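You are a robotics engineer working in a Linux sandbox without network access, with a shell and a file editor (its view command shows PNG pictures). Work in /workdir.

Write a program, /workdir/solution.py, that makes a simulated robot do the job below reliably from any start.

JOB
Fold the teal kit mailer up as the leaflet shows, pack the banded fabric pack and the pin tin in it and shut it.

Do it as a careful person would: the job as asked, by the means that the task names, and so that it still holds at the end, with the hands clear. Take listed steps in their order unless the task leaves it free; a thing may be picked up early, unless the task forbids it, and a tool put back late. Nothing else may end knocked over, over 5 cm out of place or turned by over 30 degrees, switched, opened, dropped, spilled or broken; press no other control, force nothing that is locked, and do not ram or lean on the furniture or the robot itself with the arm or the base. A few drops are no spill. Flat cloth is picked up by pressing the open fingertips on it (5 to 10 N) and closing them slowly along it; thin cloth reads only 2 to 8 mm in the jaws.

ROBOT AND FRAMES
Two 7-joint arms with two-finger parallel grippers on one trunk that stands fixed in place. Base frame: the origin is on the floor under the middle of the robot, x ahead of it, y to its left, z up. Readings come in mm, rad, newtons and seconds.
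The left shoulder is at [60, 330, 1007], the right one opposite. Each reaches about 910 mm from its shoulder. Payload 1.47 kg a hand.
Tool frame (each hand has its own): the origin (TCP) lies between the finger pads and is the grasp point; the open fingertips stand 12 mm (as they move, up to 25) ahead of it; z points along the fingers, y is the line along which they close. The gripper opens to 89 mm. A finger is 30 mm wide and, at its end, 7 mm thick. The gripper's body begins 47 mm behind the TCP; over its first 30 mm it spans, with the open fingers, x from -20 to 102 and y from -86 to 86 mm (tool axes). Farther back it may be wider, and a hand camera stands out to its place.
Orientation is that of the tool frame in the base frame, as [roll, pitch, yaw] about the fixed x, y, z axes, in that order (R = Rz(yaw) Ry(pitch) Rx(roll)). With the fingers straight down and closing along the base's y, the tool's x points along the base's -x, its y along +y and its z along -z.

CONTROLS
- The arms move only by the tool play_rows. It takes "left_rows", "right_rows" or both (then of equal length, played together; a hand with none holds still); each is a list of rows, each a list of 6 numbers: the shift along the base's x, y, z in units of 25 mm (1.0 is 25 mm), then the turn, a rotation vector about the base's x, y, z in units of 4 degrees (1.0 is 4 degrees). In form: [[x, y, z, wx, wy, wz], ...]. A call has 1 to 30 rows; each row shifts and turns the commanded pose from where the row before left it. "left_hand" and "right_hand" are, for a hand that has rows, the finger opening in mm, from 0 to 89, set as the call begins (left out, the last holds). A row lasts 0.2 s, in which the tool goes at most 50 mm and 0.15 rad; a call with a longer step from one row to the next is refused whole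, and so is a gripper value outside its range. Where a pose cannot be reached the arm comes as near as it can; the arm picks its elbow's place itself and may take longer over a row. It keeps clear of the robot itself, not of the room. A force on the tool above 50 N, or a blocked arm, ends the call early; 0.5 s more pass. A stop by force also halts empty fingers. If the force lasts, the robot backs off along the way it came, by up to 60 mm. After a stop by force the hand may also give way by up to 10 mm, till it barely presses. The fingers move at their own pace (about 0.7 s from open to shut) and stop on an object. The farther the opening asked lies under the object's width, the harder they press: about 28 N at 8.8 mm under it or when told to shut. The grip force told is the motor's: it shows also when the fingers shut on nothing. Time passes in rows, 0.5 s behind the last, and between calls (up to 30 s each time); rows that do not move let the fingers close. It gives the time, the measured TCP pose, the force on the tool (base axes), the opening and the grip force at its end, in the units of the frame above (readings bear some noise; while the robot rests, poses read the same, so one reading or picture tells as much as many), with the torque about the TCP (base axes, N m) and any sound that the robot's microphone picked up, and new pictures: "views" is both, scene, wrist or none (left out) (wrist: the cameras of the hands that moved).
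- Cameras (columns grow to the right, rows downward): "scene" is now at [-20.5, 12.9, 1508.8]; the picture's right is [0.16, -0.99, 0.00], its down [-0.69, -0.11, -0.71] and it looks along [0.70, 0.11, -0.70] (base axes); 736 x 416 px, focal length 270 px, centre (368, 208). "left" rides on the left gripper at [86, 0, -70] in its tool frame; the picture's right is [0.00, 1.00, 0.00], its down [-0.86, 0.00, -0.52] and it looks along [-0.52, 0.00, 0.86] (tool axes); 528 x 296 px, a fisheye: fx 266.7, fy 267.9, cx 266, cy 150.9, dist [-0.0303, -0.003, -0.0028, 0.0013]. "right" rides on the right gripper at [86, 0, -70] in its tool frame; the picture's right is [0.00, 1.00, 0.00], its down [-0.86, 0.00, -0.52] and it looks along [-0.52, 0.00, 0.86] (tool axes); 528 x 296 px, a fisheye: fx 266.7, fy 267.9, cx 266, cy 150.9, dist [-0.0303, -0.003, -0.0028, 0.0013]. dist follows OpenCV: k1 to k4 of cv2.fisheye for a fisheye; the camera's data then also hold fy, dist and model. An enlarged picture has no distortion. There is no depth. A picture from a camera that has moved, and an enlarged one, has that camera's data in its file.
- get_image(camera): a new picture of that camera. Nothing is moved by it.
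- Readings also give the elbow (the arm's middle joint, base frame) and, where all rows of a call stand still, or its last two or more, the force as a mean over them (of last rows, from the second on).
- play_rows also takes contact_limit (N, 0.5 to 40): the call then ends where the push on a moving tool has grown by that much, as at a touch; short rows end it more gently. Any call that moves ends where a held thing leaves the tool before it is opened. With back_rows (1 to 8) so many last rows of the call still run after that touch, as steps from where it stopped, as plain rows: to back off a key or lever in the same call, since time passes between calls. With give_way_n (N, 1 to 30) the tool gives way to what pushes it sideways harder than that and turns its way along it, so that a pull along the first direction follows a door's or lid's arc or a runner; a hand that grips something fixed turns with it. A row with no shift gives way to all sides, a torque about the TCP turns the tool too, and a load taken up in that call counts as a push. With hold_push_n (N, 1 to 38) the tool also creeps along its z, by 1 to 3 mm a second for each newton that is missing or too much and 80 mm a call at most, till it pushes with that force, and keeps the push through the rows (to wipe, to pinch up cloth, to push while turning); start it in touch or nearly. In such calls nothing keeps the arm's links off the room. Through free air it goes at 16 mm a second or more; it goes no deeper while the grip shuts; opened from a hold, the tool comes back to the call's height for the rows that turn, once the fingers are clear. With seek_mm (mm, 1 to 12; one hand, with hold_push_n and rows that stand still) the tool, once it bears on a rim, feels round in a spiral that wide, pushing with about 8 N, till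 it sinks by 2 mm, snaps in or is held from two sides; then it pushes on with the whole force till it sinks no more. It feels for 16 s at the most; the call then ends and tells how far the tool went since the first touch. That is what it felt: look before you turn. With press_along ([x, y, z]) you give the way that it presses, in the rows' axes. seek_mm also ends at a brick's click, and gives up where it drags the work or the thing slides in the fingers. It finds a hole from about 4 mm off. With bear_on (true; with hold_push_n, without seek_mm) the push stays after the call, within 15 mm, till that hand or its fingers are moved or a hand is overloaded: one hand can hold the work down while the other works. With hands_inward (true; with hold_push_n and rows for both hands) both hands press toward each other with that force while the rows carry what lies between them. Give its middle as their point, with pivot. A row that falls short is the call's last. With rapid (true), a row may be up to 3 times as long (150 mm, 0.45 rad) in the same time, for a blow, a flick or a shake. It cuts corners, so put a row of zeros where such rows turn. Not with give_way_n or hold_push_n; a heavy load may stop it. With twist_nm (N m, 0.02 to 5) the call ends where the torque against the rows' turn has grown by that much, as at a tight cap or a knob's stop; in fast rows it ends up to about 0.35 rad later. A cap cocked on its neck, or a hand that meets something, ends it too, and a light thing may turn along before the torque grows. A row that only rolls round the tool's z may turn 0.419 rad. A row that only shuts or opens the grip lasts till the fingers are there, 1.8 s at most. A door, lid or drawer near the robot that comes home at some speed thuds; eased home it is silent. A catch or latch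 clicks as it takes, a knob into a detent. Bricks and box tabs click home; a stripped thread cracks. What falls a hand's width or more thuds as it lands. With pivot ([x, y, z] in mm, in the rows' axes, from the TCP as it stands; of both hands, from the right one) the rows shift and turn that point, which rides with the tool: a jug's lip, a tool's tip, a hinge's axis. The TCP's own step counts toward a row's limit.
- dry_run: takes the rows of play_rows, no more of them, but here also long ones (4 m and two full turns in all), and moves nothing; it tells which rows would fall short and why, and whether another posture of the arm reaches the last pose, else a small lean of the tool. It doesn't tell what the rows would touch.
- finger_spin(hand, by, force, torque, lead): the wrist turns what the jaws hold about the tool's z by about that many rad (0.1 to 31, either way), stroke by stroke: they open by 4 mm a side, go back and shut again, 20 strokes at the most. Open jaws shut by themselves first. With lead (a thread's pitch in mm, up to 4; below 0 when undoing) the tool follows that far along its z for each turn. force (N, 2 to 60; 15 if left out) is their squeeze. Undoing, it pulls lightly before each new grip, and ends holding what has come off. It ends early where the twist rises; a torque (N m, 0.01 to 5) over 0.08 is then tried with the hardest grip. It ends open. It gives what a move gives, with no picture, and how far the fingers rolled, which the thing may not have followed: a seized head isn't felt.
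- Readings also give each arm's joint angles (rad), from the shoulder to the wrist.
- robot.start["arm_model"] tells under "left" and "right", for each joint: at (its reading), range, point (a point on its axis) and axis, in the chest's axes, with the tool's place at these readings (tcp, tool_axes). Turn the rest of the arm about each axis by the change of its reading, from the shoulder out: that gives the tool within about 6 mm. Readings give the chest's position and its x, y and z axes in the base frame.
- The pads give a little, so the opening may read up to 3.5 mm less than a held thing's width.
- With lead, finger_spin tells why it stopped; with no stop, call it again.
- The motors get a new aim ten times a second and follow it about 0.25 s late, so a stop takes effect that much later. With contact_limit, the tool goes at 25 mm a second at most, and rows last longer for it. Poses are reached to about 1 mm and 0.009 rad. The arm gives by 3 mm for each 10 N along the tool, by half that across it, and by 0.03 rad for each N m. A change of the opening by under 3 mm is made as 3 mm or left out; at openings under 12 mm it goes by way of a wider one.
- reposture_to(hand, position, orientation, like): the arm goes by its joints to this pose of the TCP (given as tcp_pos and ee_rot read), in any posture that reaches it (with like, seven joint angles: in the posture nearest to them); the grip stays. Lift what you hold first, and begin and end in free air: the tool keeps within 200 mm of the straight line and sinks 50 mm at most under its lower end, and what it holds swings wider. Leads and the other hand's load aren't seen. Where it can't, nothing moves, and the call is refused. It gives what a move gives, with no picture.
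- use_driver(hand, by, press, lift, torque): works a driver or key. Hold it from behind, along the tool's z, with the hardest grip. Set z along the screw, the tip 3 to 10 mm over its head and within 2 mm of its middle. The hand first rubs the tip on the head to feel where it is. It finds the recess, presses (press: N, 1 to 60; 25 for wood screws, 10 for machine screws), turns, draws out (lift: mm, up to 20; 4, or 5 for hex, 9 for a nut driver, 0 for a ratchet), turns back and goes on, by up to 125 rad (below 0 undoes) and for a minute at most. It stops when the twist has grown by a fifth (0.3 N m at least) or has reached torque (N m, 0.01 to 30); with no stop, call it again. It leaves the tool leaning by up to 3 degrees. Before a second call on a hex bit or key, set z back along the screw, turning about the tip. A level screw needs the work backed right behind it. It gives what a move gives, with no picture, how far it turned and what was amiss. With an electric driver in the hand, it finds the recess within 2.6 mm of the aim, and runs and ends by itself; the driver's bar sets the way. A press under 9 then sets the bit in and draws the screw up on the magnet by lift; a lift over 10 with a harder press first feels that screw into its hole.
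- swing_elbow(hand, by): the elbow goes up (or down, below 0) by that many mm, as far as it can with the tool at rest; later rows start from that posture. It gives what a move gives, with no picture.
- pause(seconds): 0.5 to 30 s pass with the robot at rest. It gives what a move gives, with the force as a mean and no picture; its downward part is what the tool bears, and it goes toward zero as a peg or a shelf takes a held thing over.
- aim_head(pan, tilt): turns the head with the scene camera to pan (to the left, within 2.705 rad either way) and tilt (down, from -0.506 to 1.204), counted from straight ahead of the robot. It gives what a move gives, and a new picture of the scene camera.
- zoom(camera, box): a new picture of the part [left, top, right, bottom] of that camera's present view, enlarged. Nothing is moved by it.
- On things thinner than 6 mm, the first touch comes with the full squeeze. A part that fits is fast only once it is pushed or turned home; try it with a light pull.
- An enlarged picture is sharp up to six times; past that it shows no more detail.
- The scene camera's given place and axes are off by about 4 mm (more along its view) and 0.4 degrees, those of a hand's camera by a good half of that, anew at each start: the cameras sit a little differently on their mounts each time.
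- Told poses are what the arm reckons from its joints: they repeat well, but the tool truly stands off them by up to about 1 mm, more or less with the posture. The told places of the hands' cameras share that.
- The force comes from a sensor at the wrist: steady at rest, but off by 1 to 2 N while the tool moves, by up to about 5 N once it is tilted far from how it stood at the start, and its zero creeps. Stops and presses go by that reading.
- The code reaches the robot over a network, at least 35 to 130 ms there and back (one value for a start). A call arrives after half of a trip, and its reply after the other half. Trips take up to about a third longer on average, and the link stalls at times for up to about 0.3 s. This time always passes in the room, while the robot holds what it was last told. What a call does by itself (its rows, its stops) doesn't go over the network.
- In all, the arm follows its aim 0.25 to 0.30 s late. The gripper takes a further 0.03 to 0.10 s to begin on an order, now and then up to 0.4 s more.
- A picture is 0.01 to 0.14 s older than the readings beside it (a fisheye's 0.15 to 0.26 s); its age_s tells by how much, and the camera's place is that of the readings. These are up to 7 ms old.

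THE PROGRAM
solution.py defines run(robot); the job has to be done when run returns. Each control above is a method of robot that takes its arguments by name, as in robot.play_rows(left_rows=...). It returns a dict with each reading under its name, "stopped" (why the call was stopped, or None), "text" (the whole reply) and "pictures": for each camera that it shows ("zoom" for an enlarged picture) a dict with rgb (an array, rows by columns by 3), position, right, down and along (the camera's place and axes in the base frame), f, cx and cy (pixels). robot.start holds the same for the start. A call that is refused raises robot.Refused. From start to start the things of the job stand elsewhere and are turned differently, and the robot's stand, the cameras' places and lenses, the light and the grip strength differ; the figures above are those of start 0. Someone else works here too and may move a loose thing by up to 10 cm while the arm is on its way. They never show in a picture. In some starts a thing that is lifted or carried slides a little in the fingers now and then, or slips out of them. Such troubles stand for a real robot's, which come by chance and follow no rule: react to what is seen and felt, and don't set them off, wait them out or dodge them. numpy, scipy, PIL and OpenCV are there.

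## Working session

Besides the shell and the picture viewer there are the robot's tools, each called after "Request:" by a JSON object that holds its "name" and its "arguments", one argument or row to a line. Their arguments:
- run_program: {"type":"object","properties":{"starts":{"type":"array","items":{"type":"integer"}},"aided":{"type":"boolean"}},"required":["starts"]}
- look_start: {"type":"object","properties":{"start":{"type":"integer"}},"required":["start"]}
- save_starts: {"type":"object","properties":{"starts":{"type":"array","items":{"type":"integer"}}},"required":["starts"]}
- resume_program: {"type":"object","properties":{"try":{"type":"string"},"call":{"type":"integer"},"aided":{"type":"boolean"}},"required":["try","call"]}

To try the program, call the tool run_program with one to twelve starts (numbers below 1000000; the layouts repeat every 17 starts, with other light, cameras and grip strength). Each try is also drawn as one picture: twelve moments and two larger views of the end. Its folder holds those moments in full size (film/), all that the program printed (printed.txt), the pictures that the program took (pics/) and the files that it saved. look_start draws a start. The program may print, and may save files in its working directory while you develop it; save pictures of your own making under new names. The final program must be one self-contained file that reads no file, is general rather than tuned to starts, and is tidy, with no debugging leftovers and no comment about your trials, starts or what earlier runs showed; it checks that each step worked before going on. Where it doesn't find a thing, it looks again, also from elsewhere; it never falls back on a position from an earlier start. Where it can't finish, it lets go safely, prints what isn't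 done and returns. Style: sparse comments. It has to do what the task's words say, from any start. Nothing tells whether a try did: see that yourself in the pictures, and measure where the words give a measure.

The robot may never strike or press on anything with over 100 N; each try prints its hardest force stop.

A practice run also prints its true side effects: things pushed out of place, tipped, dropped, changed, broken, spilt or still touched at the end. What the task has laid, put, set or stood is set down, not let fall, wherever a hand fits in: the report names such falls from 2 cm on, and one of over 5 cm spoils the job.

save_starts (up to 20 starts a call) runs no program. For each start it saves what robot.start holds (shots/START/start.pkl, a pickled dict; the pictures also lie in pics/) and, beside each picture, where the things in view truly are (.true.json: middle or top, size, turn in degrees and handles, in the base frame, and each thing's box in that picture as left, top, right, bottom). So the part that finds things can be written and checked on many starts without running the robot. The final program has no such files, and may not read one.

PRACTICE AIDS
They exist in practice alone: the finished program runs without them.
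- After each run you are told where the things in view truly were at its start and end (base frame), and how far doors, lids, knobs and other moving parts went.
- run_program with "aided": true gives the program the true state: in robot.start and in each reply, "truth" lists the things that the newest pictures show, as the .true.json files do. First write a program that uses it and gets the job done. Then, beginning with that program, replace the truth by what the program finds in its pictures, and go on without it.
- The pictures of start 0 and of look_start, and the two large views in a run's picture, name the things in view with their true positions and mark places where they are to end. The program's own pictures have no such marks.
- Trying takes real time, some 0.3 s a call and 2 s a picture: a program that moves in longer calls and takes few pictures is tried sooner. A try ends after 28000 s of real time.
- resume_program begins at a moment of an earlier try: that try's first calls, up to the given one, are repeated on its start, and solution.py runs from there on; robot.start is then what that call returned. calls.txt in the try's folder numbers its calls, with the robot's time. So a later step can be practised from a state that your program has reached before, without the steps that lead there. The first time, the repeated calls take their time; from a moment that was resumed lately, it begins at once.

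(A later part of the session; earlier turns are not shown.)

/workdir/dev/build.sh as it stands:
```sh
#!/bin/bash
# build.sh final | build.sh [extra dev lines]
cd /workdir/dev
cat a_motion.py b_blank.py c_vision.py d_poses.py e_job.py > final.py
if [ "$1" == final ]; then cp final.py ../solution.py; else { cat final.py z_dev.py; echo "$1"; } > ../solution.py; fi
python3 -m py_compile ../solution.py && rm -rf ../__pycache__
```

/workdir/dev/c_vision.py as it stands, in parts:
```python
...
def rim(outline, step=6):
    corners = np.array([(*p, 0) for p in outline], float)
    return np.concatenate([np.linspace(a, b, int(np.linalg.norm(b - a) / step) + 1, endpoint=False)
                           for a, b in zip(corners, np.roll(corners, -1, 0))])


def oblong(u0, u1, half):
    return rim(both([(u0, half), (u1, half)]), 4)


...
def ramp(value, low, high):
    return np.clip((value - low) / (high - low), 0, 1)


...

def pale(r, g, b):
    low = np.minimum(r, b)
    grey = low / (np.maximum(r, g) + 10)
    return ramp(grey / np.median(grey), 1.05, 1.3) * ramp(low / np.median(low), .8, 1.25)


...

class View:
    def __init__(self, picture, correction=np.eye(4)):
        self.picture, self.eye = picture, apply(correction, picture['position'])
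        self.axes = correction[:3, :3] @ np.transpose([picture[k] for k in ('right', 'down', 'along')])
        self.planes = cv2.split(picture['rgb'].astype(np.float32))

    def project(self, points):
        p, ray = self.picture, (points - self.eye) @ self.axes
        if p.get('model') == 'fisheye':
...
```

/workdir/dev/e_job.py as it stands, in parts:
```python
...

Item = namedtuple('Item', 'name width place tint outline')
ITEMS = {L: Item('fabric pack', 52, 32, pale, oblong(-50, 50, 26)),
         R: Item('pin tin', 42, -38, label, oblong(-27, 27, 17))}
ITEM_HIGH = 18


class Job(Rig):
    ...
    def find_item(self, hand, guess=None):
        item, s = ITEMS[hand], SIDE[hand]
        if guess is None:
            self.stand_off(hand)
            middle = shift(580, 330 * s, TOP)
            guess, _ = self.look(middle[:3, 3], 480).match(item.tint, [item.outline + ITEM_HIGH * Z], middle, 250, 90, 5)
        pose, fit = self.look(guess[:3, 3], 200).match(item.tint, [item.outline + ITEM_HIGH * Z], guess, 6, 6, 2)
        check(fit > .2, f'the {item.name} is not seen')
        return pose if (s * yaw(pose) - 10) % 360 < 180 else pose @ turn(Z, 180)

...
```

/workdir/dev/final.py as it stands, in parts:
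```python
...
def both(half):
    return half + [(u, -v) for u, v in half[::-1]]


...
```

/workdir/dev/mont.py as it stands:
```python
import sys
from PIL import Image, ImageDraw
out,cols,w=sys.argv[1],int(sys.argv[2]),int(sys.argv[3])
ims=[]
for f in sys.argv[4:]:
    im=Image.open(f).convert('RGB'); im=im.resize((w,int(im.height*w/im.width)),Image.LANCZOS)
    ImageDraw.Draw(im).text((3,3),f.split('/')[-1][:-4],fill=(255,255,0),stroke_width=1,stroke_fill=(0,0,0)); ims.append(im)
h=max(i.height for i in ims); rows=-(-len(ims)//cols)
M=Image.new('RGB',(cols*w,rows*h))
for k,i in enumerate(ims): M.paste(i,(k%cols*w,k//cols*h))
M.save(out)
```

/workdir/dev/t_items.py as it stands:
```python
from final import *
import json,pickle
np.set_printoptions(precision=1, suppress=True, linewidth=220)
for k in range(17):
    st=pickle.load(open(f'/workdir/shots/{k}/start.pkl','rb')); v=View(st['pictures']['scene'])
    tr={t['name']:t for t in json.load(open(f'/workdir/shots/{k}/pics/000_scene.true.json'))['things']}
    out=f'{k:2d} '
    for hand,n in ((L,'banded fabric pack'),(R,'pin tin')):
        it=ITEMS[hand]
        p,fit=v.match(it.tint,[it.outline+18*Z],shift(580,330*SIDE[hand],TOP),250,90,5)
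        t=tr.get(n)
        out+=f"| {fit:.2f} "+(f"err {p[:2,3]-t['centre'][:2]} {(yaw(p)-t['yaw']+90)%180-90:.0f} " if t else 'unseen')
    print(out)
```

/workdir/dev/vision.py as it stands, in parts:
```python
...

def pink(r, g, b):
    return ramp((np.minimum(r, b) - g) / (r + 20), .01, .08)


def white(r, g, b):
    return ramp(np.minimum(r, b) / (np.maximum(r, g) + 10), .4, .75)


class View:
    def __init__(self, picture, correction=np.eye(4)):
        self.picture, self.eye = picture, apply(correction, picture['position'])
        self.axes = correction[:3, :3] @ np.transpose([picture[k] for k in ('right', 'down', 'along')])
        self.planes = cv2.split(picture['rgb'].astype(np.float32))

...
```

View /tmp/m.png

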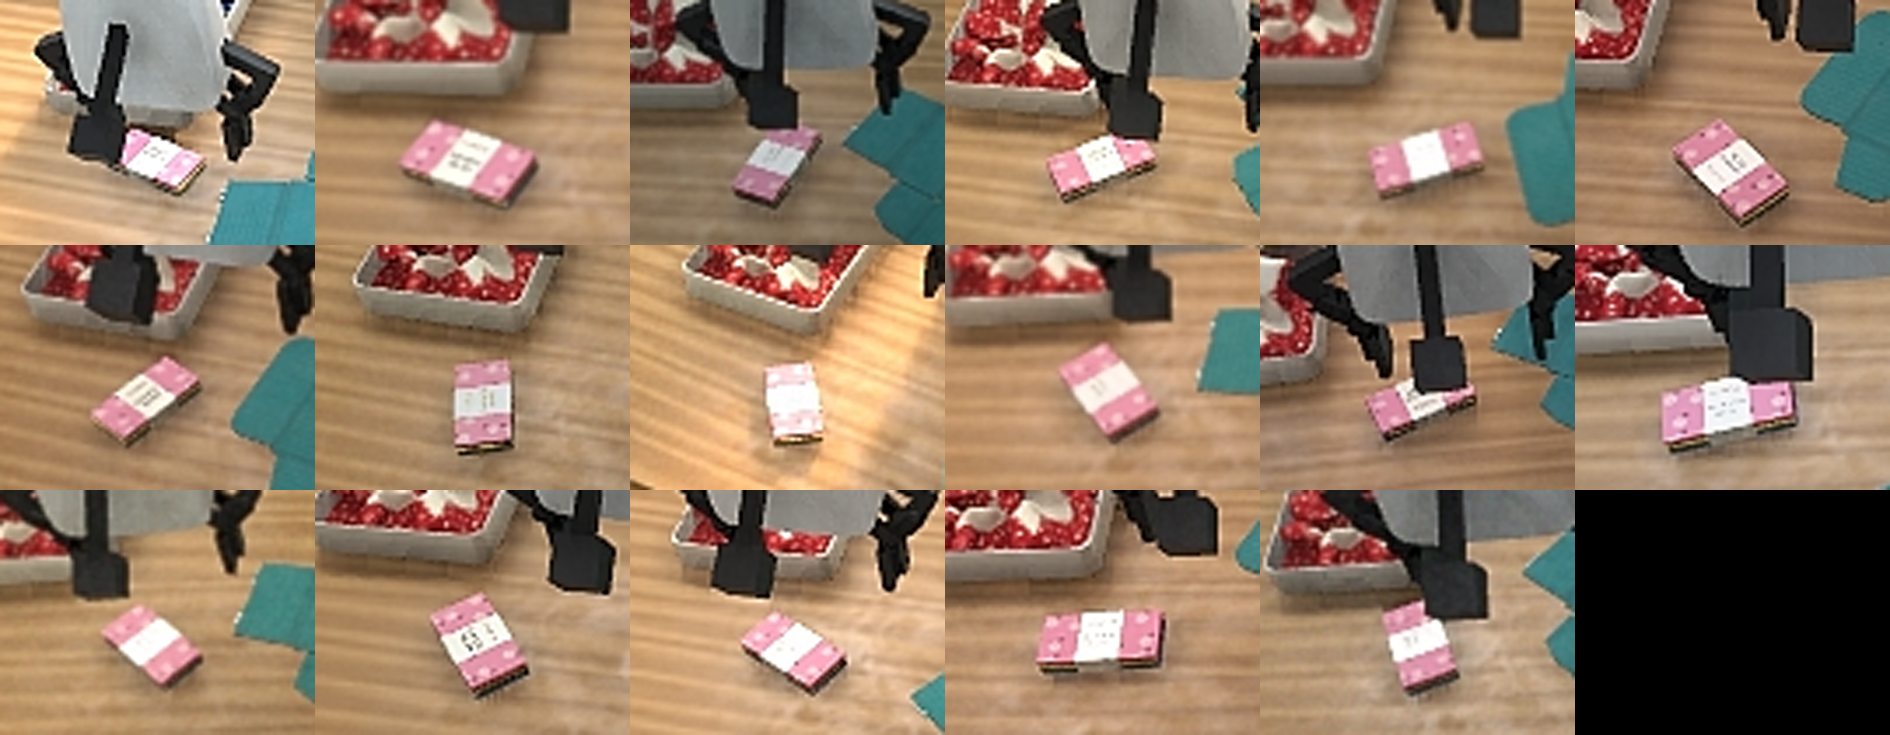

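```bash
cd /workdir/dev; python3 - <<'EOF'
p='c_vision.py'; s=open(p).read()
a=s.index('def pale('); b=s.index('class View')
s=s[:a]+'''def pink(r, g, b):
    return ramp((np.minimum(r, b) - g) / (np.maximum(r, g) + 20), -.12, .12)


def label(r, g, b):
    """High on the tin's white label, low on its gold rim."""
    low = np.minimum(r, b)
    grey, yellow = low / (np.maximum(r, g) + 10), (np.minimum(r, g) - b) / (g + 20)
    white = ramp(grey / np.median(grey), 1.05, 1.3) * ramp(low / np.median(low), .8, 1.25)
    return (white - ramp(yellow - np.median(yellow), .08, .25)) / 2


'''+s[b:]
s=s.replace('''def oblong(u0, u1, half):
    return rim(both([(u0, half), (u1, half)]), 4)''','''def oblong(u0, u1, half, high=0):
    return rim(both([(u0, half), (u1, half)]), 4) + high * Z''')
open(p,'w').write(s)
p='e_job.py'; s=open(p).read()
s=s.replace("'name width place tint outline'","'name width place tint loops'")
s=s.replace("pale, oblong(-50, 50, 26))","pink, [oblong(-50, -19, 26, 18), oblong(19, 50, 26, 18)])").replace("label, oblong(-27, 27, 17))","label, [oblong(-27, 27, 17, 18)])").replace("ITEM_HIGH = 18\n","").replace("[item.outline + ITEM_HIGH * Z]","item.loops")
open(p,'w').write(s)
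EOF
./build.sh "STOP='fold_front'"; sed -i 's/\[it.outline+18\*Z\]/it.loops/' t_items.py; time python3 t_items.py
```

```text
 0 | 0.38 err [-7.3  3.3] -2 | 0.50 err [-10.4   3.8] -2 
 1 | 0.37 err [-5.4  1.1] -0 | 0.47 err [-8.6  5.4] 2 
 2 | 0.39 err [-6.9 10.7] 1 | 0.38 err [-6.2 12.9] 1 
 3 | 0.28 err [-9.1  0.8] 1 | 0.43 err [-13.2   2.9] 2 
 4 | 0.35 err [-2.3 -7.9] 1 | 0.31 err [-2.3 -8.3] -1 
 5 | 0.40 err [-13.1  -0.1] 0 | 0.47 err [-10.7   5.3] 3 
 6 | 0.40 err [ 1.7 12.6] 0 | 0.32 err [5.7 8.7] -2 
 7 | 0.34 err [-1.9 -8.9] 0 | 0.43 err [  4.4 -11.2] 1 
 8 | 0.18 err [ 2.2 -1.6] -0 | 0.57 err [-2.2  4.2] 1 
 9 | 0.33 err [10.2 -4.2] 0 | 0.36 err [ 9.4 -6.4] -1 
10 | 0.33 err [ 3.1 -3.2] -0 | 0.33 err [ 3.2 -2.2] 1 
11 | 0.37 err [-6.2  0.8] 0 | 0.56 err [0.2 2.9] 1 
12 | 0.30 err [-0.6  4.6] 1 | 0.32 err [8.2 6.3] 1 
13 | 0.38 err [ 5.4 -3.7] 0 | 0.43 err [ 6. -2.] -2 
14 | 0.35 err [-5.2 -6.1] 0 | 0.51 err [ 0.4 -7.1] -0 
15 | 0.36 err [6.9 1.1] -1 | 0.59 err [ 3.4 -0.4] 1 
16 | 0.32 err [ 4.1 -2.2] 1 | 0.30 err [14.7 -4.8] 2 
real	0m42.268s
user	0m38.250s
sys	0m5.177s
```

```bash
cd /workdir/dev; sed -i 's/check(fit > .2, f/check(fit > .12, f/' e_job.py; ./build.sh ""
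```

```text
(no output)
```

Request:
{"name": "run_program", "arguments": {
  "starts": [0,4,8,11],
  "aided": true
}}

```text
start 0: the program ran to its end; ended at 521 s after 205 calls; force stops 0; side effects: none; picture: runs/044_start0/film.png
truly, at the start (base frame, mm): teal kit mailer middle [599.0, 100.0, 741.0], turned -86.0 degrees; banded fabric pack middle [642.0, 407.0, 749.0], turned -108.0 degrees; teal kit mailer inside top [603.0, 100.0, 743.0], turned -86.0 degrees; pin tin middle [687.0, -251.0, 749.0], turned -109.0 degrees; teal kit mailer left front ear middle [505.0, 204.0, 741.0], turned to -0.0 degrees (shut 90.0, open 0.0); teal kit mailer left inner wall middle [586.0, 289.0, 741.0], turned to 0.0 degrees (shut 90.0, open 0.0); teal kit mailer left wall top middle [589.0, 255.0, 741.0], turned to 0.0 degrees (shut 90.0, open 0.0); teal kit mailer left outer wall middle [591.0, 220.0, 741.0], turned to -0.0 degrees (shut 90.0, open 0.0); teal kit mailer front wall middle [511.0, 94.0, 741.0], turned to 0.0 degrees (shut 90.0, open 0.0); teal kit mailer left back ear middle [678.0, 216.0, 741.0], turned to 0.0 degrees (shut 90.0, open 0.0); teal kit mailer back wall middle [687.0, 106.0, 741.0], turned to -0.0 degrees (shut 90.0, open 0.0); teal kit mailer right front ear middle [520.0, -15.0, 741.0], turned to -0.0 degrees (shut 90.0, open 0.0); teal kit mailer left lid wing middle [767.0, 212.0, 741.0], turned to 0.0 degrees (shut 90.0, open 0.0); teal kit mailer right outer wall middle [607.0, -20.0, 741.0], turned to -0.0 degrees (shut 90.0, open 0.0)
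truly, at the end (base frame, mm): teal kit mailer middle [513.0, 20.0, 741.0], turned -90.0 degrees; banded fabric pack middle [552.0, 496.0, 749.0], turned -123.0 degrees; teal kit mailer inside top [517.0, 20.0, 743.0], turned -90.0 degrees; pin tin middle [535.0, -474.0, 749.0], turned -60.0 degrees; teal kit mailer left inner wall middle [514.0, 210.0, 742.0], turned to -0.0 degrees (shut 90.0, open 0.0); teal kit mailer left front ear middle [449.0, 131.0, 771.0], turned to 1.2 degrees (shut 90.0, open 0.0); teal kit mailer left wall top middle [514.0, 175.0, 742.0], turned to 0.1 degrees (shut 90.0, open 0.0); teal kit mailer right inner wall middle [513.0, -169.0, 742.0], turned to 0.3 degrees (shut 90.0, open 0.0); teal kit mailer left lid wing middle [594.0, 120.0, 857.0], turned to 1.0 degrees (shut 90.0, open 0.0); teal kit mailer left outer wall middle [513.0, 141.0, 742.0], turned to 0.2 degrees (shut 90.0, open 0.0); teal kit mailer right wall top middle [513.0, -134.0, 742.0], turned to -0.3 degrees (shut 90.0, open 0.0); teal kit mailer right front ear middle [470.0, -74.0, 777.0], turned to 66.6 degrees (shut 90.0, open 0.0); teal kit mailer left back ear middle [581.0, 130.0, 770.0], turned to -11.2 degrees (shut 90.0, open 0.0); teal kit mailer right lid wing middle [593.0, -80.0, 857.0], turned to 1.0 degrees (shut 90.0, open 0.0); teal kit mailer right outer wall middle [513.0, -100.0, 742.0], turned to 0.1 degrees (shut 90.0, open 0.0); teal kit mailer right back ear middle [579.0, -89.0, 770.0], turned to -8.9 degrees (shut 90.0, open 0.0)
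truly, parts that move: teal kit mailer left front ear turns from 90 (shut) to 0 (open) degrees: -0 at the start, -0 to 1.4 on the way, 1.2 at the end; teal kit mailer left inner wall turns from 90 (shut) to 0 (open) degrees: 0 at the start, 0 to 0 on the way, -0 at the end; teal kit mailer left wall top turns from 90 (shut) to 0 (open) degrees: 0 at the start, 0 to 0.2 on the way, 0.1 at the end; teal kit mailer left outer wall turns from 90 (shut) to 0 (open) degrees: -0 at the start, -0 to 0.5 on the way, 0.2 at the end; teal kit mailer front wall turns from 90 (shut) to 0 (open) degrees: 0 at the start, 0 to 124 on the way, 73.4 at the end; teal kit mailer left back ear turns from 90 (shut) to 0 (open) degrees: 0 at the start, -24.8 to 1.4 on the way, -11.2 at the end; teal kit mailer back wall turns from 90 (shut) to 0 (open) degrees: -0 at the start, -0 to 146.7 on the way, 78.2 at the end; teal kit mailer right front ear turns from 90 (shut) to 0 (open) degrees: -0 at the start, -0 to 125.3 on the way, 66.6 at the end
Trouble: the back wall does not stand upright
Trouble: a pose is out of reach
Trouble: the right ears do not stay in
Trouble: the right ears do not stay in
Not done: fold the right ears in, fold the left ears in, set the back wall upright, roll the left wall over, roll the right wall over, pack the fabric pack, pack the pin tin, fold the left wing, fold the right wing, fold the tuck flap, shut the lid

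start 4: the program ran to its end; ended at 127 s after 80 calls; force stops 0; side effects: none; picture: runs/044_start4/film.png
truly, at the start (base frame, mm): teal kit mailer middle [630.0, -135.0, 741.0], turned 17.0 degrees; banded fabric pack middle [552.0, 222.0, 749.0], turned -69.0 degrees; teal kit mailer inside top [628.0, -132.0, 743.0], turned 17.0 degrees; pin tin middle [632.0, -372.0, 749.0], turned -121.0 degrees; teal kit mailer left lid wing middle [483.0, 3.0, 741.0], turned to 0.0 degrees (shut 90.0, open 0.0); teal kit mailer tuck flap middle [555.0, 111.0, 741.0], turned to -0.0 degrees (shut 90.0, open 0.0); teal kit mailer lid middle [579.0, 32.0, 741.0], turned to -0.0 degrees (shut 90.0, open 0.0); teal kit mailer left inner wall middle [448.0, -190.0, 741.0], turned to 0.0 degrees (shut 90.0, open 0.0); teal kit mailer left wall top middle [481.0, -180.0, 741.0], turned to 0.0 degrees (shut 90.0, open 0.0); teal kit mailer left outer wall middle [515.0, -170.0, 741.0], turned to -0.0 degrees (shut 90.0, open 0.0); teal kit mailer left back ear middle [499.0, -84.0, 741.0], turned to 0.0 degrees (shut 90.0, open 0.0); teal kit mailer left front ear middle [549.0, -250.0, 741.0], turned to -0.0 degrees (shut 90.0, open 0.0); teal kit mailer back wall middle [604.0, -51.0, 741.0], turned to -0.0 degrees (shut 90.0, open 0.0); teal kit mailer right lid wing middle [675.0, 61.0, 741.0], turned to 0.0 degrees (shut 90.0, open 0.0); teal kit mailer right back ear middle [710.0, -21.0, 741.0], turned to 0.0 degrees (shut 90.0, open 0.0); teal kit mailer front wall middle [655.0, -219.0, 741.0], turned to 0.0 degrees (shut 90.0, open 0.0)
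truly, at the end (base frame, mm): teal kit mailer middle [630.0, -135.0, 741.0], turned 17.0 degrees; banded fabric pack middle [482.0, 476.0, 749.0], turned -118.0 degrees; teal kit mailer inside top [628.0, -132.0, 743.0], turned 17.0 degrees; pin tin middle [636.0, -375.0, 749.0], turned -120.0 degrees; teal kit mailer left front ear middle [549.0, -250.0, 741.0], turned to -0.0 degrees (shut 90.0, open 0.0); teal kit mailer front wall middle [655.0, -219.0, 741.0], turned to 0.0 degrees (shut 90.0, open 0.0); teal kit mailer left outer wall middle [515.0, -170.0, 741.0], turned to -0.0 degrees (shut 90.0, open 0.0); teal kit mailer right front ear middle [760.0, -187.0, 741.0], turned to -0.0 degrees (shut 90.0, open 0.0); teal kit mailer left wall top middle [481.0, -180.0, 741.0], turned to 0.0 degrees (shut 90.0, open 0.0); teal kit mailer left inner wall middle [448.0, -190.0, 741.0], turned to 0.0 degrees (shut 90.0, open 0.0); teal kit mailer right outer wall middle [744.0, -101.0, 741.0], turned to -0.0 degrees (shut 90.0, open 0.0); teal kit mailer left back ear middle [499.0, -84.0, 741.0], turned to 0.0 degrees (shut 90.0, open 0.0); teal kit mailer tuck flap middle [555.0, 111.0, 741.0], turned to -0.0 degrees (shut 90.0, open 0.0); teal kit mailer right wall top middle [778.0, -91.0, 741.0], turned to 0.0 degrees (shut 90.0, open 0.0); teal kit mailer back wall middle [604.0, -51.0, 741.0], turned to -0.0 degrees (shut 90.0, open 0.0); teal kit mailer right inner wall middle [811.0, -81.0, 741.0], turned to 0.0 degrees (shut 90.0, open 0.0)
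truly, parts that move: teal kit mailer left lid wing turns from 90 (shut) to 0 (open) degrees: 0 at the start, 0 to 0 on the way, 0 at the end; teal kit mailer tuck flap turns from 90 (shut) to 0 (open) degrees: -0 at the start, -0 to -0 on the way, -0 at the end; teal kit mailer lid turns from 90 (shut) to 0 (open) degrees: -0 at the start, -0 to -0 on the way, -0 at the end; teal kit mailer left inner wall turns from 90 (shut) to 0 (open) degrees: 0 at the start, 0 to 0 on the way, 0 at the end; teal kit mailer left wall top turns from 90 (shut) to 0 (open) degrees: 0 at the start, 0 to 0 on the way, 0 at the end; teal kit mailer left outer wall turns from 90 (shut) to 0 (open) degrees: -0 at the start, -0 to -0 on the way, -0 at the end; teal kit mailer left back ear turns from 90 (shut) to 0 (open) degrees: 0 at the start, 0 to 0 on the way, 0 at the end; teal kit mailer left front ear turns from 90 (shut) to 0 (open) degrees: -0 at the start, -0 to -0 on the way, -0 at the end
Trouble: the fabric pack is not in the fingers
Trouble: stopped in row 5 (right hand): the force on the tool changed by as much as was asked; the commanded pose now lies on the row's line, as far along as the tool got
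Trouble: stopped in row 5 (right hand): the force on the tool changed by as much as was asked; the commanded pose now lies on the row's line, as far along as the tool got
Trouble: stopped in row 5 (right hand): the force on the tool changed by as much as was asked; the commanded pose now lies on the row's line, as far along as the tool got
Not done: move the pin tin aside, slide the blank to the edge, fold the front wall up, fold the back wall up, crease the back wall, fold the right ears in, fold the left ears in, set the back wall upright, roll the left wall over, roll the right wall over, pack the fabric pack, pack the pin tin, fold the left wing, fold the right wing, fold the tuck flap, shut the lid

start 8: the program ran to its end; ended at 85 s after 52 calls; force stops 0; side effects: none; picture: runs/044_start8/film.png
truly, at the start (base frame, mm): teal kit mailer middle [511.0, 30.0, 741.0], turned -69.0 degrees; banded fabric pack middle [550.0, 365.0, 749.0], turned -146.0 degrees; teal kit mailer inside top [515.0, 32.0, 743.0], turned -69.0 degrees; pin tin middle [645.0, -233.0, 749.0], turned -73.0 degrees; teal kit mailer right front ear middle [469.0, -103.0, 741.0], turned to -0.0 degrees (shut 90.0, open 0.0); teal kit mailer left inner wall middle [443.0, 207.0, 741.0], turned to 0.0 degrees (shut 90.0, open 0.0); teal kit mailer left wall top middle [455.0, 175.0, 741.0], turned to 0.0 degrees (shut 90.0, open 0.0); teal kit mailer left outer wall middle [468.0, 143.0, 741.0], turned to -0.0 degrees (shut 90.0, open 0.0); teal kit mailer right outer wall middle [554.0, -82.0, 741.0], turned to -0.0 degrees (shut 90.0, open 0.0); teal kit mailer right wall top middle [566.0, -114.0, 741.0], turned to 0.0 degrees (shut 90.0, open 0.0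); teal kit mailer left back ear middle [552.0, 164.0, 741.0], turned to 0.0 degrees (shut 90.0, open 0.0); teal kit mailer front wall middle [429.0, -1.0, 741.0], turned to 0.0 degrees (shut 90.0, open 0.0); teal kit mailer right inner wall middle [579.0, -146.0, 741.0], turned to 0.0 degrees (shut 90.0, open 0.0); teal kit mailer left front ear middle [391.0, 102.0, 741.0], turned to -0.0 degrees (shut 90.0, open 0.0); teal kit mailer left lid wing middle [638.0, 187.0, 741.0], turned to 0.0 degrees (shut 90.0, open 0.0); teal kit mailer right back ear middle [631.0, -41.0, 741.0], turned to 0.0 degrees (shut 90.0, open 0.0)
truly, at the end (base frame, mm): teal kit mailer middle [511.0, 30.0, 741.0], turned -69.0 degrees; banded fabric pack middle [498.0, 437.0, 749.0], turned -149.0 degrees; teal kit mailer inside top [515.0, 32.0, 743.0], turned -69.0 degrees; pin tin middle [645.0, -233.0, 749.0], turned -73.0 degrees; teal kit mailer left inner wall middle [443.0, 207.0, 741.0], turned to 0.0 degrees (shut 90.0, open 0.0); teal kit mailer left wall top middle [455.0, 175.0, 741.0], turned to 0.0 degrees (shut 90.0, open 0.0); teal kit mailer left outer wall middle [468.0, 143.0, 741.0], turned to -0.0 degrees (shut 90.0, open 0.0); teal kit mailer left back ear middle [552.0, 164.0, 741.0], turned to 0.0 degrees (shut 90.0, open 0.0); teal kit mailer left front ear middle [391.0, 102.0, 741.0], turned to -0.0 degrees (shut 90.0, open 0.0); teal kit mailer right front ear middle [469.0, -103.0, 741.0], turned to -0.0 degrees (shut 90.0, open 0.0); teal kit mailer right inner wall middle [579.0, -146.0, 741.0], turned to 0.0 degrees (shut 90.0, open 0.0); teal kit mailer left lid wing middle [638.0, 187.0, 741.0], turned to 0.0 degrees (shut 90.0, open 0.0); teal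 kit mailer right wall top middle [566.0, -114.0, 741.0], turned to 0.0 degrees (shut 90.0, open 0.0); teal kit mailer right outer wall middle [554.0, -82.0, 741.0], turned to -0.0 degrees (shut 90.0, open 0.0); red napkin middle [745.0, 474.0, 762.0], its own corners [[656.0, 559.0, 759.0], [655.0, 394.0, 744.0], [824.0, 393.0, 771.0], [820.0, 559.0, 779.0]], 42% lying open; teal kit mailer back wall middle [593.0, 62.0, 741.0], turned to -0.0 degrees (shut 90.0, open 0.0)
truly, parts that move: teal kit mailer right front ear turns from 90 (shut) to 0 (open) degrees: -0 at the start, -0 to -0 on the way, -0 at the end; teal kit mailer left inner wall turns from 90 (shut) to 0 (open) degrees: 0 at the start, 0 to 0 on the way, 0 at the end; teal kit mailer left wall top turns from 90 (shut) to 0 (open) degrees: 0 at the start, 0 to 0 on the way, 0 at the end; teal kit mailer left outer wall turns from 90 (shut) to 0 (open) degrees: -0 at the start, -0 to -0 on the way, -0 at the end; teal kit mailer right outer wall turns from 90 (shut) to 0 (open) degrees: -0 at the start, -0 to -0 on the way, -0 at the end; teal kit mailer right wall top turns from 90 (shut) to 0 (open) degrees: 0 at the start, 0 to 0 on the way, 0 at the end; teal kit mailer left back ear turns from 90 (shut) to 0 (open) degrees: 0 at the start, 0 to 0 on the way, 0 at the end; teal kit mailer front wall turns from 90 (shut) to 0 (open) degrees: 0 at the start, 0 to 0 on the way, 0 at the end
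Trouble: the fabric pack is not in the fingers
Trouble: stopped in row 5 (left hand): the force on the tool changed by as much as was asked; the commanded pose now lies on the row's line, as far along as the tool got
Trouble: stopped in row 5 (left hand): the force on the tool changed by as much as was asked; the commanded pose now lies on the row's line, as far along as the tool got
Not done: move the fabric pack aside, move the pin tin aside, slide the blank to the edge, fold the front wall up, fold the back wall up, crease the back wall, fold the right ears in, fold the left ears in, set the back wall upright, roll the left wall over, roll the right wall over, pack the fabric pack, pack the pin tin, fold the left wing, fold the right wing, fold the tuck flap, shut the lid

start 11: the program ran to its end; ended at 603 s after 263 calls; force stops 0; side effects: none; picture: runs/044_start11/film.png
truly, at the start (base frame, mm): teal kit mailer middle [554.0, -34.0, 741.0], turned -62.0 degrees; banded fabric pack middle [580.0, 302.0, 749.0], turned 102.0 degrees; teal kit mailer inside top [557.0, -32.0, 743.0], turned -62.0 degrees; pin tin middle [607.0, -306.0, 749.0], turned -82.0 degrees; teal kit mailer left inner wall middle [466.0, 133.0, 741.0], turned to 0.0 degrees (shut 90.0, open 0.0); teal kit mailer left wall top middle [482.0, 103.0, 741.0], turned to 0.0 degrees (shut 90.0, open 0.0); teal kit mailer left front ear middle [426.0, 23.0, 741.0], turned to -0.0 degrees (shut 90.0, open 0.0); teal kit mailer left outer wall middle [498.0, 72.0, 741.0], turned to -0.0 degrees (shut 90.0, open 0.0); teal kit mailer right front ear middle [528.0, -172.0, 741.0], turned to -0.0 degrees (shut 90.0, open 0.0); teal kit mailer front wall middle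 [476.0, -75.0, 741.0], turned to 0.0 degrees (shut 90.0, open 0.0); teal kit mailer left back ear middle [579.0, 103.0, 741.0], turned to 0.0 degrees (shut 90.0, open 0.0); teal kit mailer right outer wall middle [609.0, -140.0, 741.0], turned to -0.0 degrees (shut 90.0, open 0.0); teal kit mailer right wall top middle [626.0, -171.0, 741.0], turned to 0.0 degrees (shut 90.0, open 0.0); teal kit mailer right inner wall middle [642.0, -202.0, 741.0], turned to 0.0 degrees (shut 90.0, open 0.0); teal kit mailer back wall middle [632.0, 7.0, 741.0], turned to -0.0 degrees (shut 90.0, open 0.0); teal kit mailer left lid wing middle [662.0, 136.0, 741.0], turned to 0.0 degrees (shut 90.0, open 0.0)
truly, at the end (base frame, mm): teal kit mailer middle [480.0, -4.0, 741.0], turned -90.0 degrees; banded fabric pack middle [501.0, 502.0, 749.0], turned 56.0 degrees; teal kit mailer inside top [484.0, -4.0, 743.0], turned -90.0 degrees; pin tin middle [501.0, -499.0, 749.0], turned -52.0 degrees; teal kit mailer right inner wall middle [481.0, -193.0, 743.0], turned to 0.1 degrees (shut 90.0, open 0.0); teal kit mailer left inner wall middle [480.0, 186.0, 742.0], turned to -0.1 degrees (shut 90.0, open 0.0); teal kit mailer right wall top middle [481.0, -158.0, 742.0], turned to 0.7 degrees (shut 90.0, open 0.0); teal kit mailer left wall top middle [480.0, 151.0, 742.0], turned to 0.0 degrees (shut 90.0, open 0.0); teal kit mailer left front ear middle [417.0, 106.0, 771.0], turned to -0.0 degrees (shut 90.0, open 0.0); teal kit mailer right front ear middle [442.0, -90.0, 776.0], turned to 87.5 degrees (shut 90.0, open 0.0); teal kit mailer right outer wall middle [481.0, -124.0, 742.0], turned to 0.5 degrees (shut 90.0, open 0.0); teal kit mailer right lid wing middle [590.0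, -103.0, 848.0], turned to 12.3 degrees (shut 90.0, open 0.0); teal kit mailer left outer wall middle [480.0, 116.0, 742.0], turned to 0.2 degrees (shut 90.0, open 0.0); teal kit mailer left lid wing middle [594.0, 97.0, 845.0], turned to -0.8 degrees (shut 90.0, open 0.0); teal kit mailer right back ear middle [527.0, -94.0, 779.0], turned to 76.8 degrees (shut 90.0, open 0.0); teal kit mailer left back ear middle [549.0, 107.0, 769.0], turned to -1.2 degrees (shut 90.0, open 0.0)
truly, parts that move: teal kit mailer left inner wall turns from 90 (shut) to 0 (open) degrees: 0 at the start, -0.1 to 0 on the way, -0.1 at the end; teal kit mailer left wall top turns from 90 (shut) to 0 (open) degrees: 0 at the start, 0 to 0.2 on the way, 0 at the end; teal kit mailer left front ear turns from 90 (shut) to 0 (open) degrees: -0 at the start, -0 to -0 on the way, -0 at the end; teal kit mailer left outer wall turns from 90 (shut) to 0 (open) degrees: -0 at the start, -0.1 to 0.7 on the way, 0.2 at the end; teal kit mailer right front ear turns from 90 (shut) to 0 (open) degrees: -0 at the start, -0 to 160.8 on the way, 87.5 at the end; teal kit mailer front wall turns from 90 (shut) to 0 (open) degrees: 0 at the start, 0 to 130.3 on the way, 77.5 at the end; teal kit mailer left back ear turns from 90 (shut) to 0 (open) degrees: 0 at the start, -2.2 to 0.1 on the way, -1.2 at the end; teal kit mailer right outer wall turns from 90 (shut) to 0 (open) degrees: -0 at the start, -0.1 to 2.2 on the way, 0.5 at the end
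Trouble: stopped in row 5 (left hand): the force on the tool changed by as much as was asked; the commanded pose now lies on the row's line, as far along as the tool got
Trouble: stopped in row 4 (left hand): the held thing left the tool; the commanded pose is now the measured one
Trouble: the mailer is not seen
Trouble: the mailer is not seen
Trouble: the right ears do not stay in
Trouble: the right ears do not stay in
Trouble: the right ears do not stay in
Not done: fold the right ears in, fold the left ears in, set the back wall upright, roll the left wall over, roll the right wall over, pack the fabric pack, pack the pin tin, fold the left wing, fold the right wing, fold the tuck flap, shut the lid
```

```bash
cd /workdir; cut -c1-200 runs/044_start4/log.txt | sed -n 1,75p
```

```text
== #0 calibrate ()
#1 t4 calibrate.park l p[400. 360. 980.] F[0. 0. 0.] w88.8 
#2 t7 calibrate.park r p[ 400. -360.  980.] F[-0.  0.  0.] w88.8 
#3 t8 _run_code.calibrate  
#4 t11 _run_code.calibrate l p[490. 148. 817.] F[-0.  0.  0.] w0.0 r p[ 490. -148.  817.] F[ 0.  1. -0.] w0.0 
   = match dark reach 22 -> [-0.8 -7.1  0. ] yaw 0.0 fit 0.501 (0.0s)
   = match dark reach 22 -> [  9.8 -23.6   0. ] yaw 0.0 fit 0.378 (0.0s)
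#7 t14 _run_code.calibrate l p[400. 361. 980.] F[-0.  0.  0.] w0.0 r p[ 399. -361.  980.] F[-0.  0. -0.] w0.0 
#8 t16 calibrate.stand_off l p[ 341.  470. 1001.] F[0. 0. 0.] w0.0 r p[ 340. -470. 1000.] F[-0.  0.  0.] w0.0 
== #9 set_aside ('left',)
#10 t19 pick.park l p[400. 360. 980.] F[-0.  0.  0.] w0.0 
#11 t20 find_item.stand_off l p[ 340.  470. 1000.] F[-0. -0.  0.] w0.0 
   = match pink reach 250 -> [552.8 217.5 740. ] yaw -70.2 fit 0.262 (1.6s)
   = match pink reach 6 -> [551.8 217.  740. ] yaw -70.2 fit 0.336 (0.0s)
   > #13 fabric pack [551.8 217. ] 109.8 err [-0.2 -5. ] -1.2
#14 t25 set_aside.pick l p[554. 213. 878.] F[0. 0. 1.] w80.0 
   = match pink reach 6 -> [551.8 217.  740. ] yaw 109.8 fit 0.333 (0.0s)
   > #15 fabric pack [551.8 217. ] 109.8 err [-0.2 -5. ] -1.2
#16 t26 set_aside.pick l p[553. 214. 792.] F[0. 0. 0.] w80.0 
#17 t28 set_aside.pick l p[554. 214. 770.] F[-0.  1.  4.] w80.8 
#18 t29 pick.grip l p[560. 214. 777.] F[ 3.  2. 13.] w47.2 
Trouble: the fabric pack is not in the fingers
#19 t32 leave.grip l p[560. 214. 778.] F[0. 0. 0.] w62.8 
#20 t34 let_go.leave l p[556. 264. 910.] F[0. 0. 0.] w62.8 
#21 t36 leave.park l p[400. 359. 979.] F[0. 0. 0.] w62.8 
#22 t37 leave.grip r p[ 340. -470. 1000.] F[0. 0. 0.] w16.0 
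#23 t39 let_go.leave r p[ 340. -531. 1061.] F[-0. -0.  0.] w16.0 
#24 t40 leave.park r p[ 400. -360.  980.] F[ 0. -0. -0.] w16.0 
#25 t42 pick.park l p[400. 360. 980.] F[-0. -0.  0.] w62.8 
#26 t44 find_item.stand_off l p[340. 470. 999.] F[ 0. -0.  0.] w62.8 
   = match pink reach 250 -> [555.  273.8 740. ] yaw -73.3 fit 0.262 (1.8s)
   = match pink reach 6 -> [554.  273.2 740. ] yaw -73.3 fit 0.339 (0.0s)
   > #28 fabric pack [554.  273.2] 106.7 err [ 2.  -6.8] -2.3
#29 t49 set_aside.pick l p[554. 271. 878.] F[0. 0. 0.] w80.0 
   = match pink reach 6 -> [554.  273.2 740. ] yaw 106.7 fit 0.340 (0.0s)
   > #30 fabric pack [554.  273.2] 106.7 err [ 2.  -6.8] -2.3
#31 t51 set_aside.pick l p[555. 270. 791.] F[-0. -0.  0.] w80.0 
#32 t52 set_aside.pick l p[555. 270. 767.] F[-0.  0.  0.] w80.0 
#33 t54 pick.grip l p[555. 270. 767.] F[ 0. -0.  0.] w52.8 
#34 t56 _run_code.set_aside l p[477. 466. 780.] F[ 0.  0. -0.] w52.8 
#35 t58 _run_code.set_aside l p[477. 467. 767.] F[0. 0. 1.] w52.8 
#36 t60 leave.grip l p[478. 467. 767.] F[ 0. -0.  0.] w75.6 
#37 t61 set_aside.leave l p[469. 513. 910.] F[0. 0. 0.] w75.6 
#38 t65 leave.park l p[400. 360. 981.] F[0. 0. 1.] w75.6 
== #38 set_aside ('right',)
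#39 t68 pick.park r p[ 400. -360.  980.] F[-0. -0.  0.] w16.0 
#40 t70 find_item.stand_off r p[ 339. -470. 1000.] F[ 0. -0.  0.] w16.0 
   = match label reach 250 -> [ 608.8 -345.9  740. ] yaw 57.2 fit 0.479 (0.6s)
   = match label reach 6 -> [ 608.8 -345.9  740. ] yaw 57.2 fit 0.556 (0.0s)
   > #42 pin tin [ 608.8 -345.9] -122.8 err [-23.2  26.1] -1.8
#43 t73 set_aside.pick r p[ 611. -343.  879.] F[ 0. -0.  0.] w69.6 
   = match label reach 6 -> [ 608.8 -345.9  740. ] yaw -122.8 fit 0.541 (0.0s)
   > #44 pin tin [ 608.8 -345.9] -122.8 err [-23.2  26.1] -1.8
#45 t74 set_aside.pick r p[ 611. -343.  793.] F[0. 0. 0.] w69.6 
#46 t76 set_aside.pick r p[ 611. -343.  778.] F[-0.  1.  3.] w69.6 
Trouble: stopped in row 5 (right hand): the force on the tool changed by as much as was asked; the commanded pose now lies on the row's line, as far along as the tool got
#47 t77 leave.grip l p[400. 360. 980.] F[0. 0. 0.] w88.8 
#48 t79 let_go.leave l p[ 400.  420. 1040.] F[ 0. -0.  0.] w88.8 
#49 t80 leave.park l p[400. 360. 980.] F[-0. -0.  0.] w88.8 
#50 t81 leave.grip r p[ 611. -343.  778.] F[-0.  0.  0.] w86.0 
#51 t83 let_go.leave r p[ 615. -395.  909.] F[0. 0. 0.] w85.6 
#52 t86 leave.park r p[ 400. -360.  980.] F[-0.  0.  0.] w85.6 
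#53 t89 pick.park r p[ 400. -359.  980.] F[ 0. -0.  0.] w85.6 
#54 t91 find_item.stand_off r p[ 339. -470. 1000.] F[0. 0. 0.] w85.6 
   = match label reach 250 -> [ 609.7 -346.9  740. ] yaw 56.5 fit 0.481 (0.6s)
   = match label reach 6 -> [ 609.7 -346.9  740. ] yaw 57.7 fit 0.554 (0.0s)
   > #56 pin tin [ 609.7 -346.9] -122.3 err [-23.3  27.1] -1.3
#57 t95 set_aside.pick r p[ 612. -344.  879.] F[-0.  0.  0.] w70.0 
   = match label reach 6 -> [ 609.7 -347.4  740. ] yaw -122.3 fit 0.543 (0.0s)
   > #58 pin tin [ 609.7 -347.4] -122.3 err [-23.3  26.6] -1.3
#59 t97 set_aside.pick r p[ 612. -344.  794.] F[ 0. -0.  0.] w70.0 
#60 t99 set_aside.pick r p[ 612. -344.  779.] F[-0.  1.  2.] w70.0 
Trouble: stopped in row 5 (right hand): the force on the tool changed by as much as was asked; the commanded pose now lies on the row's line, as far along as the tool got
#61 t100 leave.grip l p[400. 360. 980.] F[-0.  0.  0.] w88.8 
#62 t101 let_go.leave l p[ 400.  420. 1039.] F[0. 0. 0.] w88.8 
```

```bash
cd /workdir; for s in 0 8 11; do echo "--- $s"; grep -E '^==|   >|!!|Trouble' runs/044_start$s/log.txt | cut -c1-210; done
```

```text
--- 0
== #0 calibrate ()
== #9 set_aside ('left',)
   > #13 fabric pack [616.5 376.2] 74.7 err [-25.5 -30.8] 2.7
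   > #15 fabric pack [618.5 382.2] 73.2 err [-23.5 -24.8] 1.2
== #23 set_aside ('right',)
   > #27 pin tin [ 683.8 -245.3] -107.7 err [-3.2  5.7] 1.3
   > #29 pin tin [ 683.8 -245.3] -107.7 err [-3.2  5.7] 1.3
== #37 slide_blank ()
   > #40 box [592.7  95.8] 4.9 err [-6.3 -4.2] 0.9 est  | 
   > #46 box [537.7  32. ] 5.3 err [-2.3 -2. ] 1.3 est  | 
   > #52 box [496.5  -9.2] 0.2 err [ 1.5 -2.2] 1.2 est  | 
== #52 fold_front ()
   > #55 box [496.5  -9.7] 0.2 err [ 1.5 -2.7] 1.2 est  | 
   > #69 box [497.1 -26.4] 3.8 err [ -1.9 -17.4] 2.8 est fro=73 | fro=73
== #69 raise_back ()
   > #72 box [497.2 -27. ] 4.0 err [ -1.8 -18. ] 3.0 est fro=73 | fro=73
   > #100 box [498.3  14.6] 9.1 err [-3.7  1.6] 1.1 est bac=75 | 
== #100 crease_back ()
   > #103 box [498.3  15. ] 8.9 err [-3.7  2. ] 0.9 est bac=75 | 
   > #116 box [474.1   7.3] 17.2 err [-3.9  1.3] 1.2 est bac=82 | 
Trouble: the back wall does not stand upright
   > #125 box [474.1   7.3] 17.2 err [-3.9  1.3] 1.2 est bac=82 | 
   > #138 box [469.1 -16.6] 22.0 err [  3.1 -16.6] 1.0 est bac=90 | lbear=-11
== #138 fold_ears ('right',)
   > #141 box [462.6   0.9] 22.0 err [-3.4  0.9] 1.0 est fro=72 | lbear=-11
#145 t398 fold_ears.hold_front l p[403.  25. 785.] F[-0. -0.  1.] w2.7   !! left hand out of reach, approached as far as the arm can: row 3 (row 3: joint 3, 7 at its end (1 is at the shoulder); short by 10.0 mm
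Trouble: a pose is out of reach
#147 t400 let_go.leave l p[399.  30. 792.] F[ 0. -1. -0.] w18.7   !! left hand out of reach, approached as far as the arm can: row 1 (row 1: joint 3, 7 at its end (1 is at the shoulder); short by 21.0 mm and 0.
   > #150 box [509.8  14.1] -6.0 err [ -4.2 -20.9] 2.0 est fro=72 | fro=73 lbear=-11
   > #170 box [509.    3.8] 0.9 err [ -4.  -19.2] 0.9 est fro=74 bac=15 rbear=24 rfear=6 | lbear=-11 rbear=-9 rfear=62
Trouble: the right ears do not stay in
   > #179 box [509.    3.5] 0.9 err [ -4.  -19.5] 0.9 est fro=74 | lbear=-11 rbear=-9 rfear=62
   > #199 box [508.5   0.9] 0.6 err [ -4.5 -19.1] 0.6 est fro=74 bac=83 rbear=110 rfear=7 | lbear=-11 rbear=-9 rfear=67
Trouble: the right ears do not stay in
--- 8
== #0 calibrate ()
== #9 set_aside ('left',)
   > #13 fabric pack [535.6 324.4] 33.5 err [-14.4 -40.6] -0.5
   > #15 fabric pack [535.6 324.4] 33.5 err [-14.4 -40.6] -0.5
Trouble: the fabric pack is not in the fingers
   > #28 fabric pack [487.8 389.9] 30.8 err [-10.2 -47.1] -0.2
   > #30 fabric pack [496.3 394.9] 30.8 err [ -1.7 -42.1] -0.2
Trouble: stopped in row 5 (left hand): the force on the tool changed by as much as was asked; the commanded pose now lies on the row's line, as far along as the tool got
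   > #42 fabric pack [487.8 390. ] 30.8 err [-10.2 -47. ] -0.2
   > #44 fabric pack [496.3 395. ] 30.8 err [ -1.7 -42. ] -0.2
Trouble: stopped in row 5 (left hand): the force on the tool changed by as much as was asked; the commanded pose now lies on the row's line, as far along as the tool got
--- 11
== #0 calibrate ()
== #9 set_aside ('left',)
   > #13 fabric pack [563.2 269.3] 102.5 err [-16.8 -32.7] 0.5
   > #15 fabric pack [563.2 269.3] 102.5 err [-16.8 -32.7] 0.5
Trouble: stopped in row 5 (left hand): the force on the tool changed by as much as was asked; the commanded pose now lies on the row's line, as far along as the tool got
   > #27 fabric pack [561.5 277.8] 103.1 err [-18.5 -24.2] 1.1
   > #29 fabric pack [561.5 277.8] 103.1 err [-18.5 -24.2] 1.1
#33 t55 _run_code.set_aside l p[546. 317. 783.] F[ 0. -0.  0.] w44.4   !! stopped in row 4 (left hand): the held thing left the tool; the commanded pose is now the measured one
Trouble: stopped in row 4 (left hand): the held thing left the tool; the commanded pose is now the measured one
   > #43 fabric pack [534.8 303.6] 94.4 err [-15.2 -36.4] 0.4
   > #45 fabric pack [538.2 303.6] 94.4 err [-11.8 -36.4] 0.4
== #53 set_aside ('right',)
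   > #57 pin tin [ 588.8 -276.3] -81.6 err [-18.2  29.7] 0.4
   > #59 pin tin [ 588.8 -276.3] -81.6 err [-18.2  29.7] 0.4
== #67 slide_blank ()
   > #70 box [542.3  -9.1] 25.8 err [-11.7  24.9] -2.2 est  | 
   > #76 box [463.6 -12.3] 26.2 err [-3.4 25.7] -1.8 est  | 
   > #82 box [449.6  -9.6] 8.7 err [ 5.6 23.4] -2.3 est  | 
   > #88 box [448.6 -33.9] 3.3 err [ 9.6 -8.9] 0.3 est  | 
Trouble: the mailer is not seen
Trouble: the mailer is not seen
   > #112 box [447.3   1.7] -1.0 err [  9.3 -13.3] -0.0 est  | 
== #112 fold_front ()
   > #115 box [447.8  24.1] -0.8 err [9.8 9.1] 0.2 est  | 
   > #129 box [450.3  -8.9] 2.9 err [  4.3 -20.9] -0.1 est fro=76 | fro=77
== #129 raise_back ()
   > #132 box [450.3  -9. ] 2.9 err [  4.3 -21. ] -0.1 est fro=76 | fro=77
   > #160 box [475.   33.1] 3.5 err [-1.  19.1] 0.5 est bac=81 | 
== #160 crease_back ()
   > #163 box [477.5  -6.9] 3.3 err [  1.5 -20.9] 0.3 est bac=81 | 
   > #176 box [458.3 -10.2] 10.3 err [  5.3 -20.2] 0.3 est bac=88 | 
== #176 fold_ears ('right',)
   > #179 box [451.3  29.3] 10.1 err [-1.7 19.3] 0.1 est fro=75 | 
   > #199 box [479.5 -37. ] -0.2 err [ -0.5 -18. ] -0.2 est fro=76 bac=17 rbear=91 rfear=5 | rfear=85 rwin=12
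Trouble: the right ears do not stay in
   > #208 box [479.5 -37. ] -0.2 err [ -0.5 -18. ] -0.2 est fro=76 | rfear=85 rwin=12
   > #228 box [480.  20.] 0.0 err [0. 2.] 0.0 est fro=76 bac=18 rbear=108 rfear=1 | rbear=42 rfear=85 rwin=12
Trouble: the right ears do not stay in
   > #237 box [480.   21.5] 0.0 err [0.  3.5] 0.0 est fro=76 | rbear=42 rfear=85 rwin=12
   > #257 box [480.5  -2.9] 0.2 err [0.5 1.1] 0.2 est fro=76 bac=20 rbear=110 rfear=0 | rbear=77 rfear=88 rwin=12
Trouble: the right ears do not stay in
```

```bash
cd /workdir; ls runs/044_start4/pics | head -8; grep -h "match dark" runs/044_start{0,8,11}/log.txt; python3 dev/mont.py /tmp/m.png 4 460 $(for s in 0 4 8 11; do ls runs/044_start$s/pics/*zoom.png | head -2; done)
```

```text
000_left.json
000_left.png
000_right.json
000_right.png
000_scene.json
000_scene.png
004_scene.json
004_scene.png
   = match dark reach 22 -> [ 4.1 19.1  0. ] yaw 0.0 fit 0.344 (0.0s)
   = match dark reach 22 -> [-7.5  3.   0. ] yaw 0.0 fit 0.527 (0.0s)
   = match dark reach 22 -> [12.8 14.6  0. ] yaw 0.0 fit 0.408 (0.0s)
   = match dark reach 22 -> [ 10.9 -16.1   0. ] yaw 0.0 fit 0.467 (0.0s)
   = match dark reach 22 -> [ 6.4 18.4  0. ] yaw 0.0 fit 0.472 (0.0s)
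   = match dark reach 22 -> [  9.4 -15.    0. ] yaw 0.0 fit 0.388 (0.0s)
```

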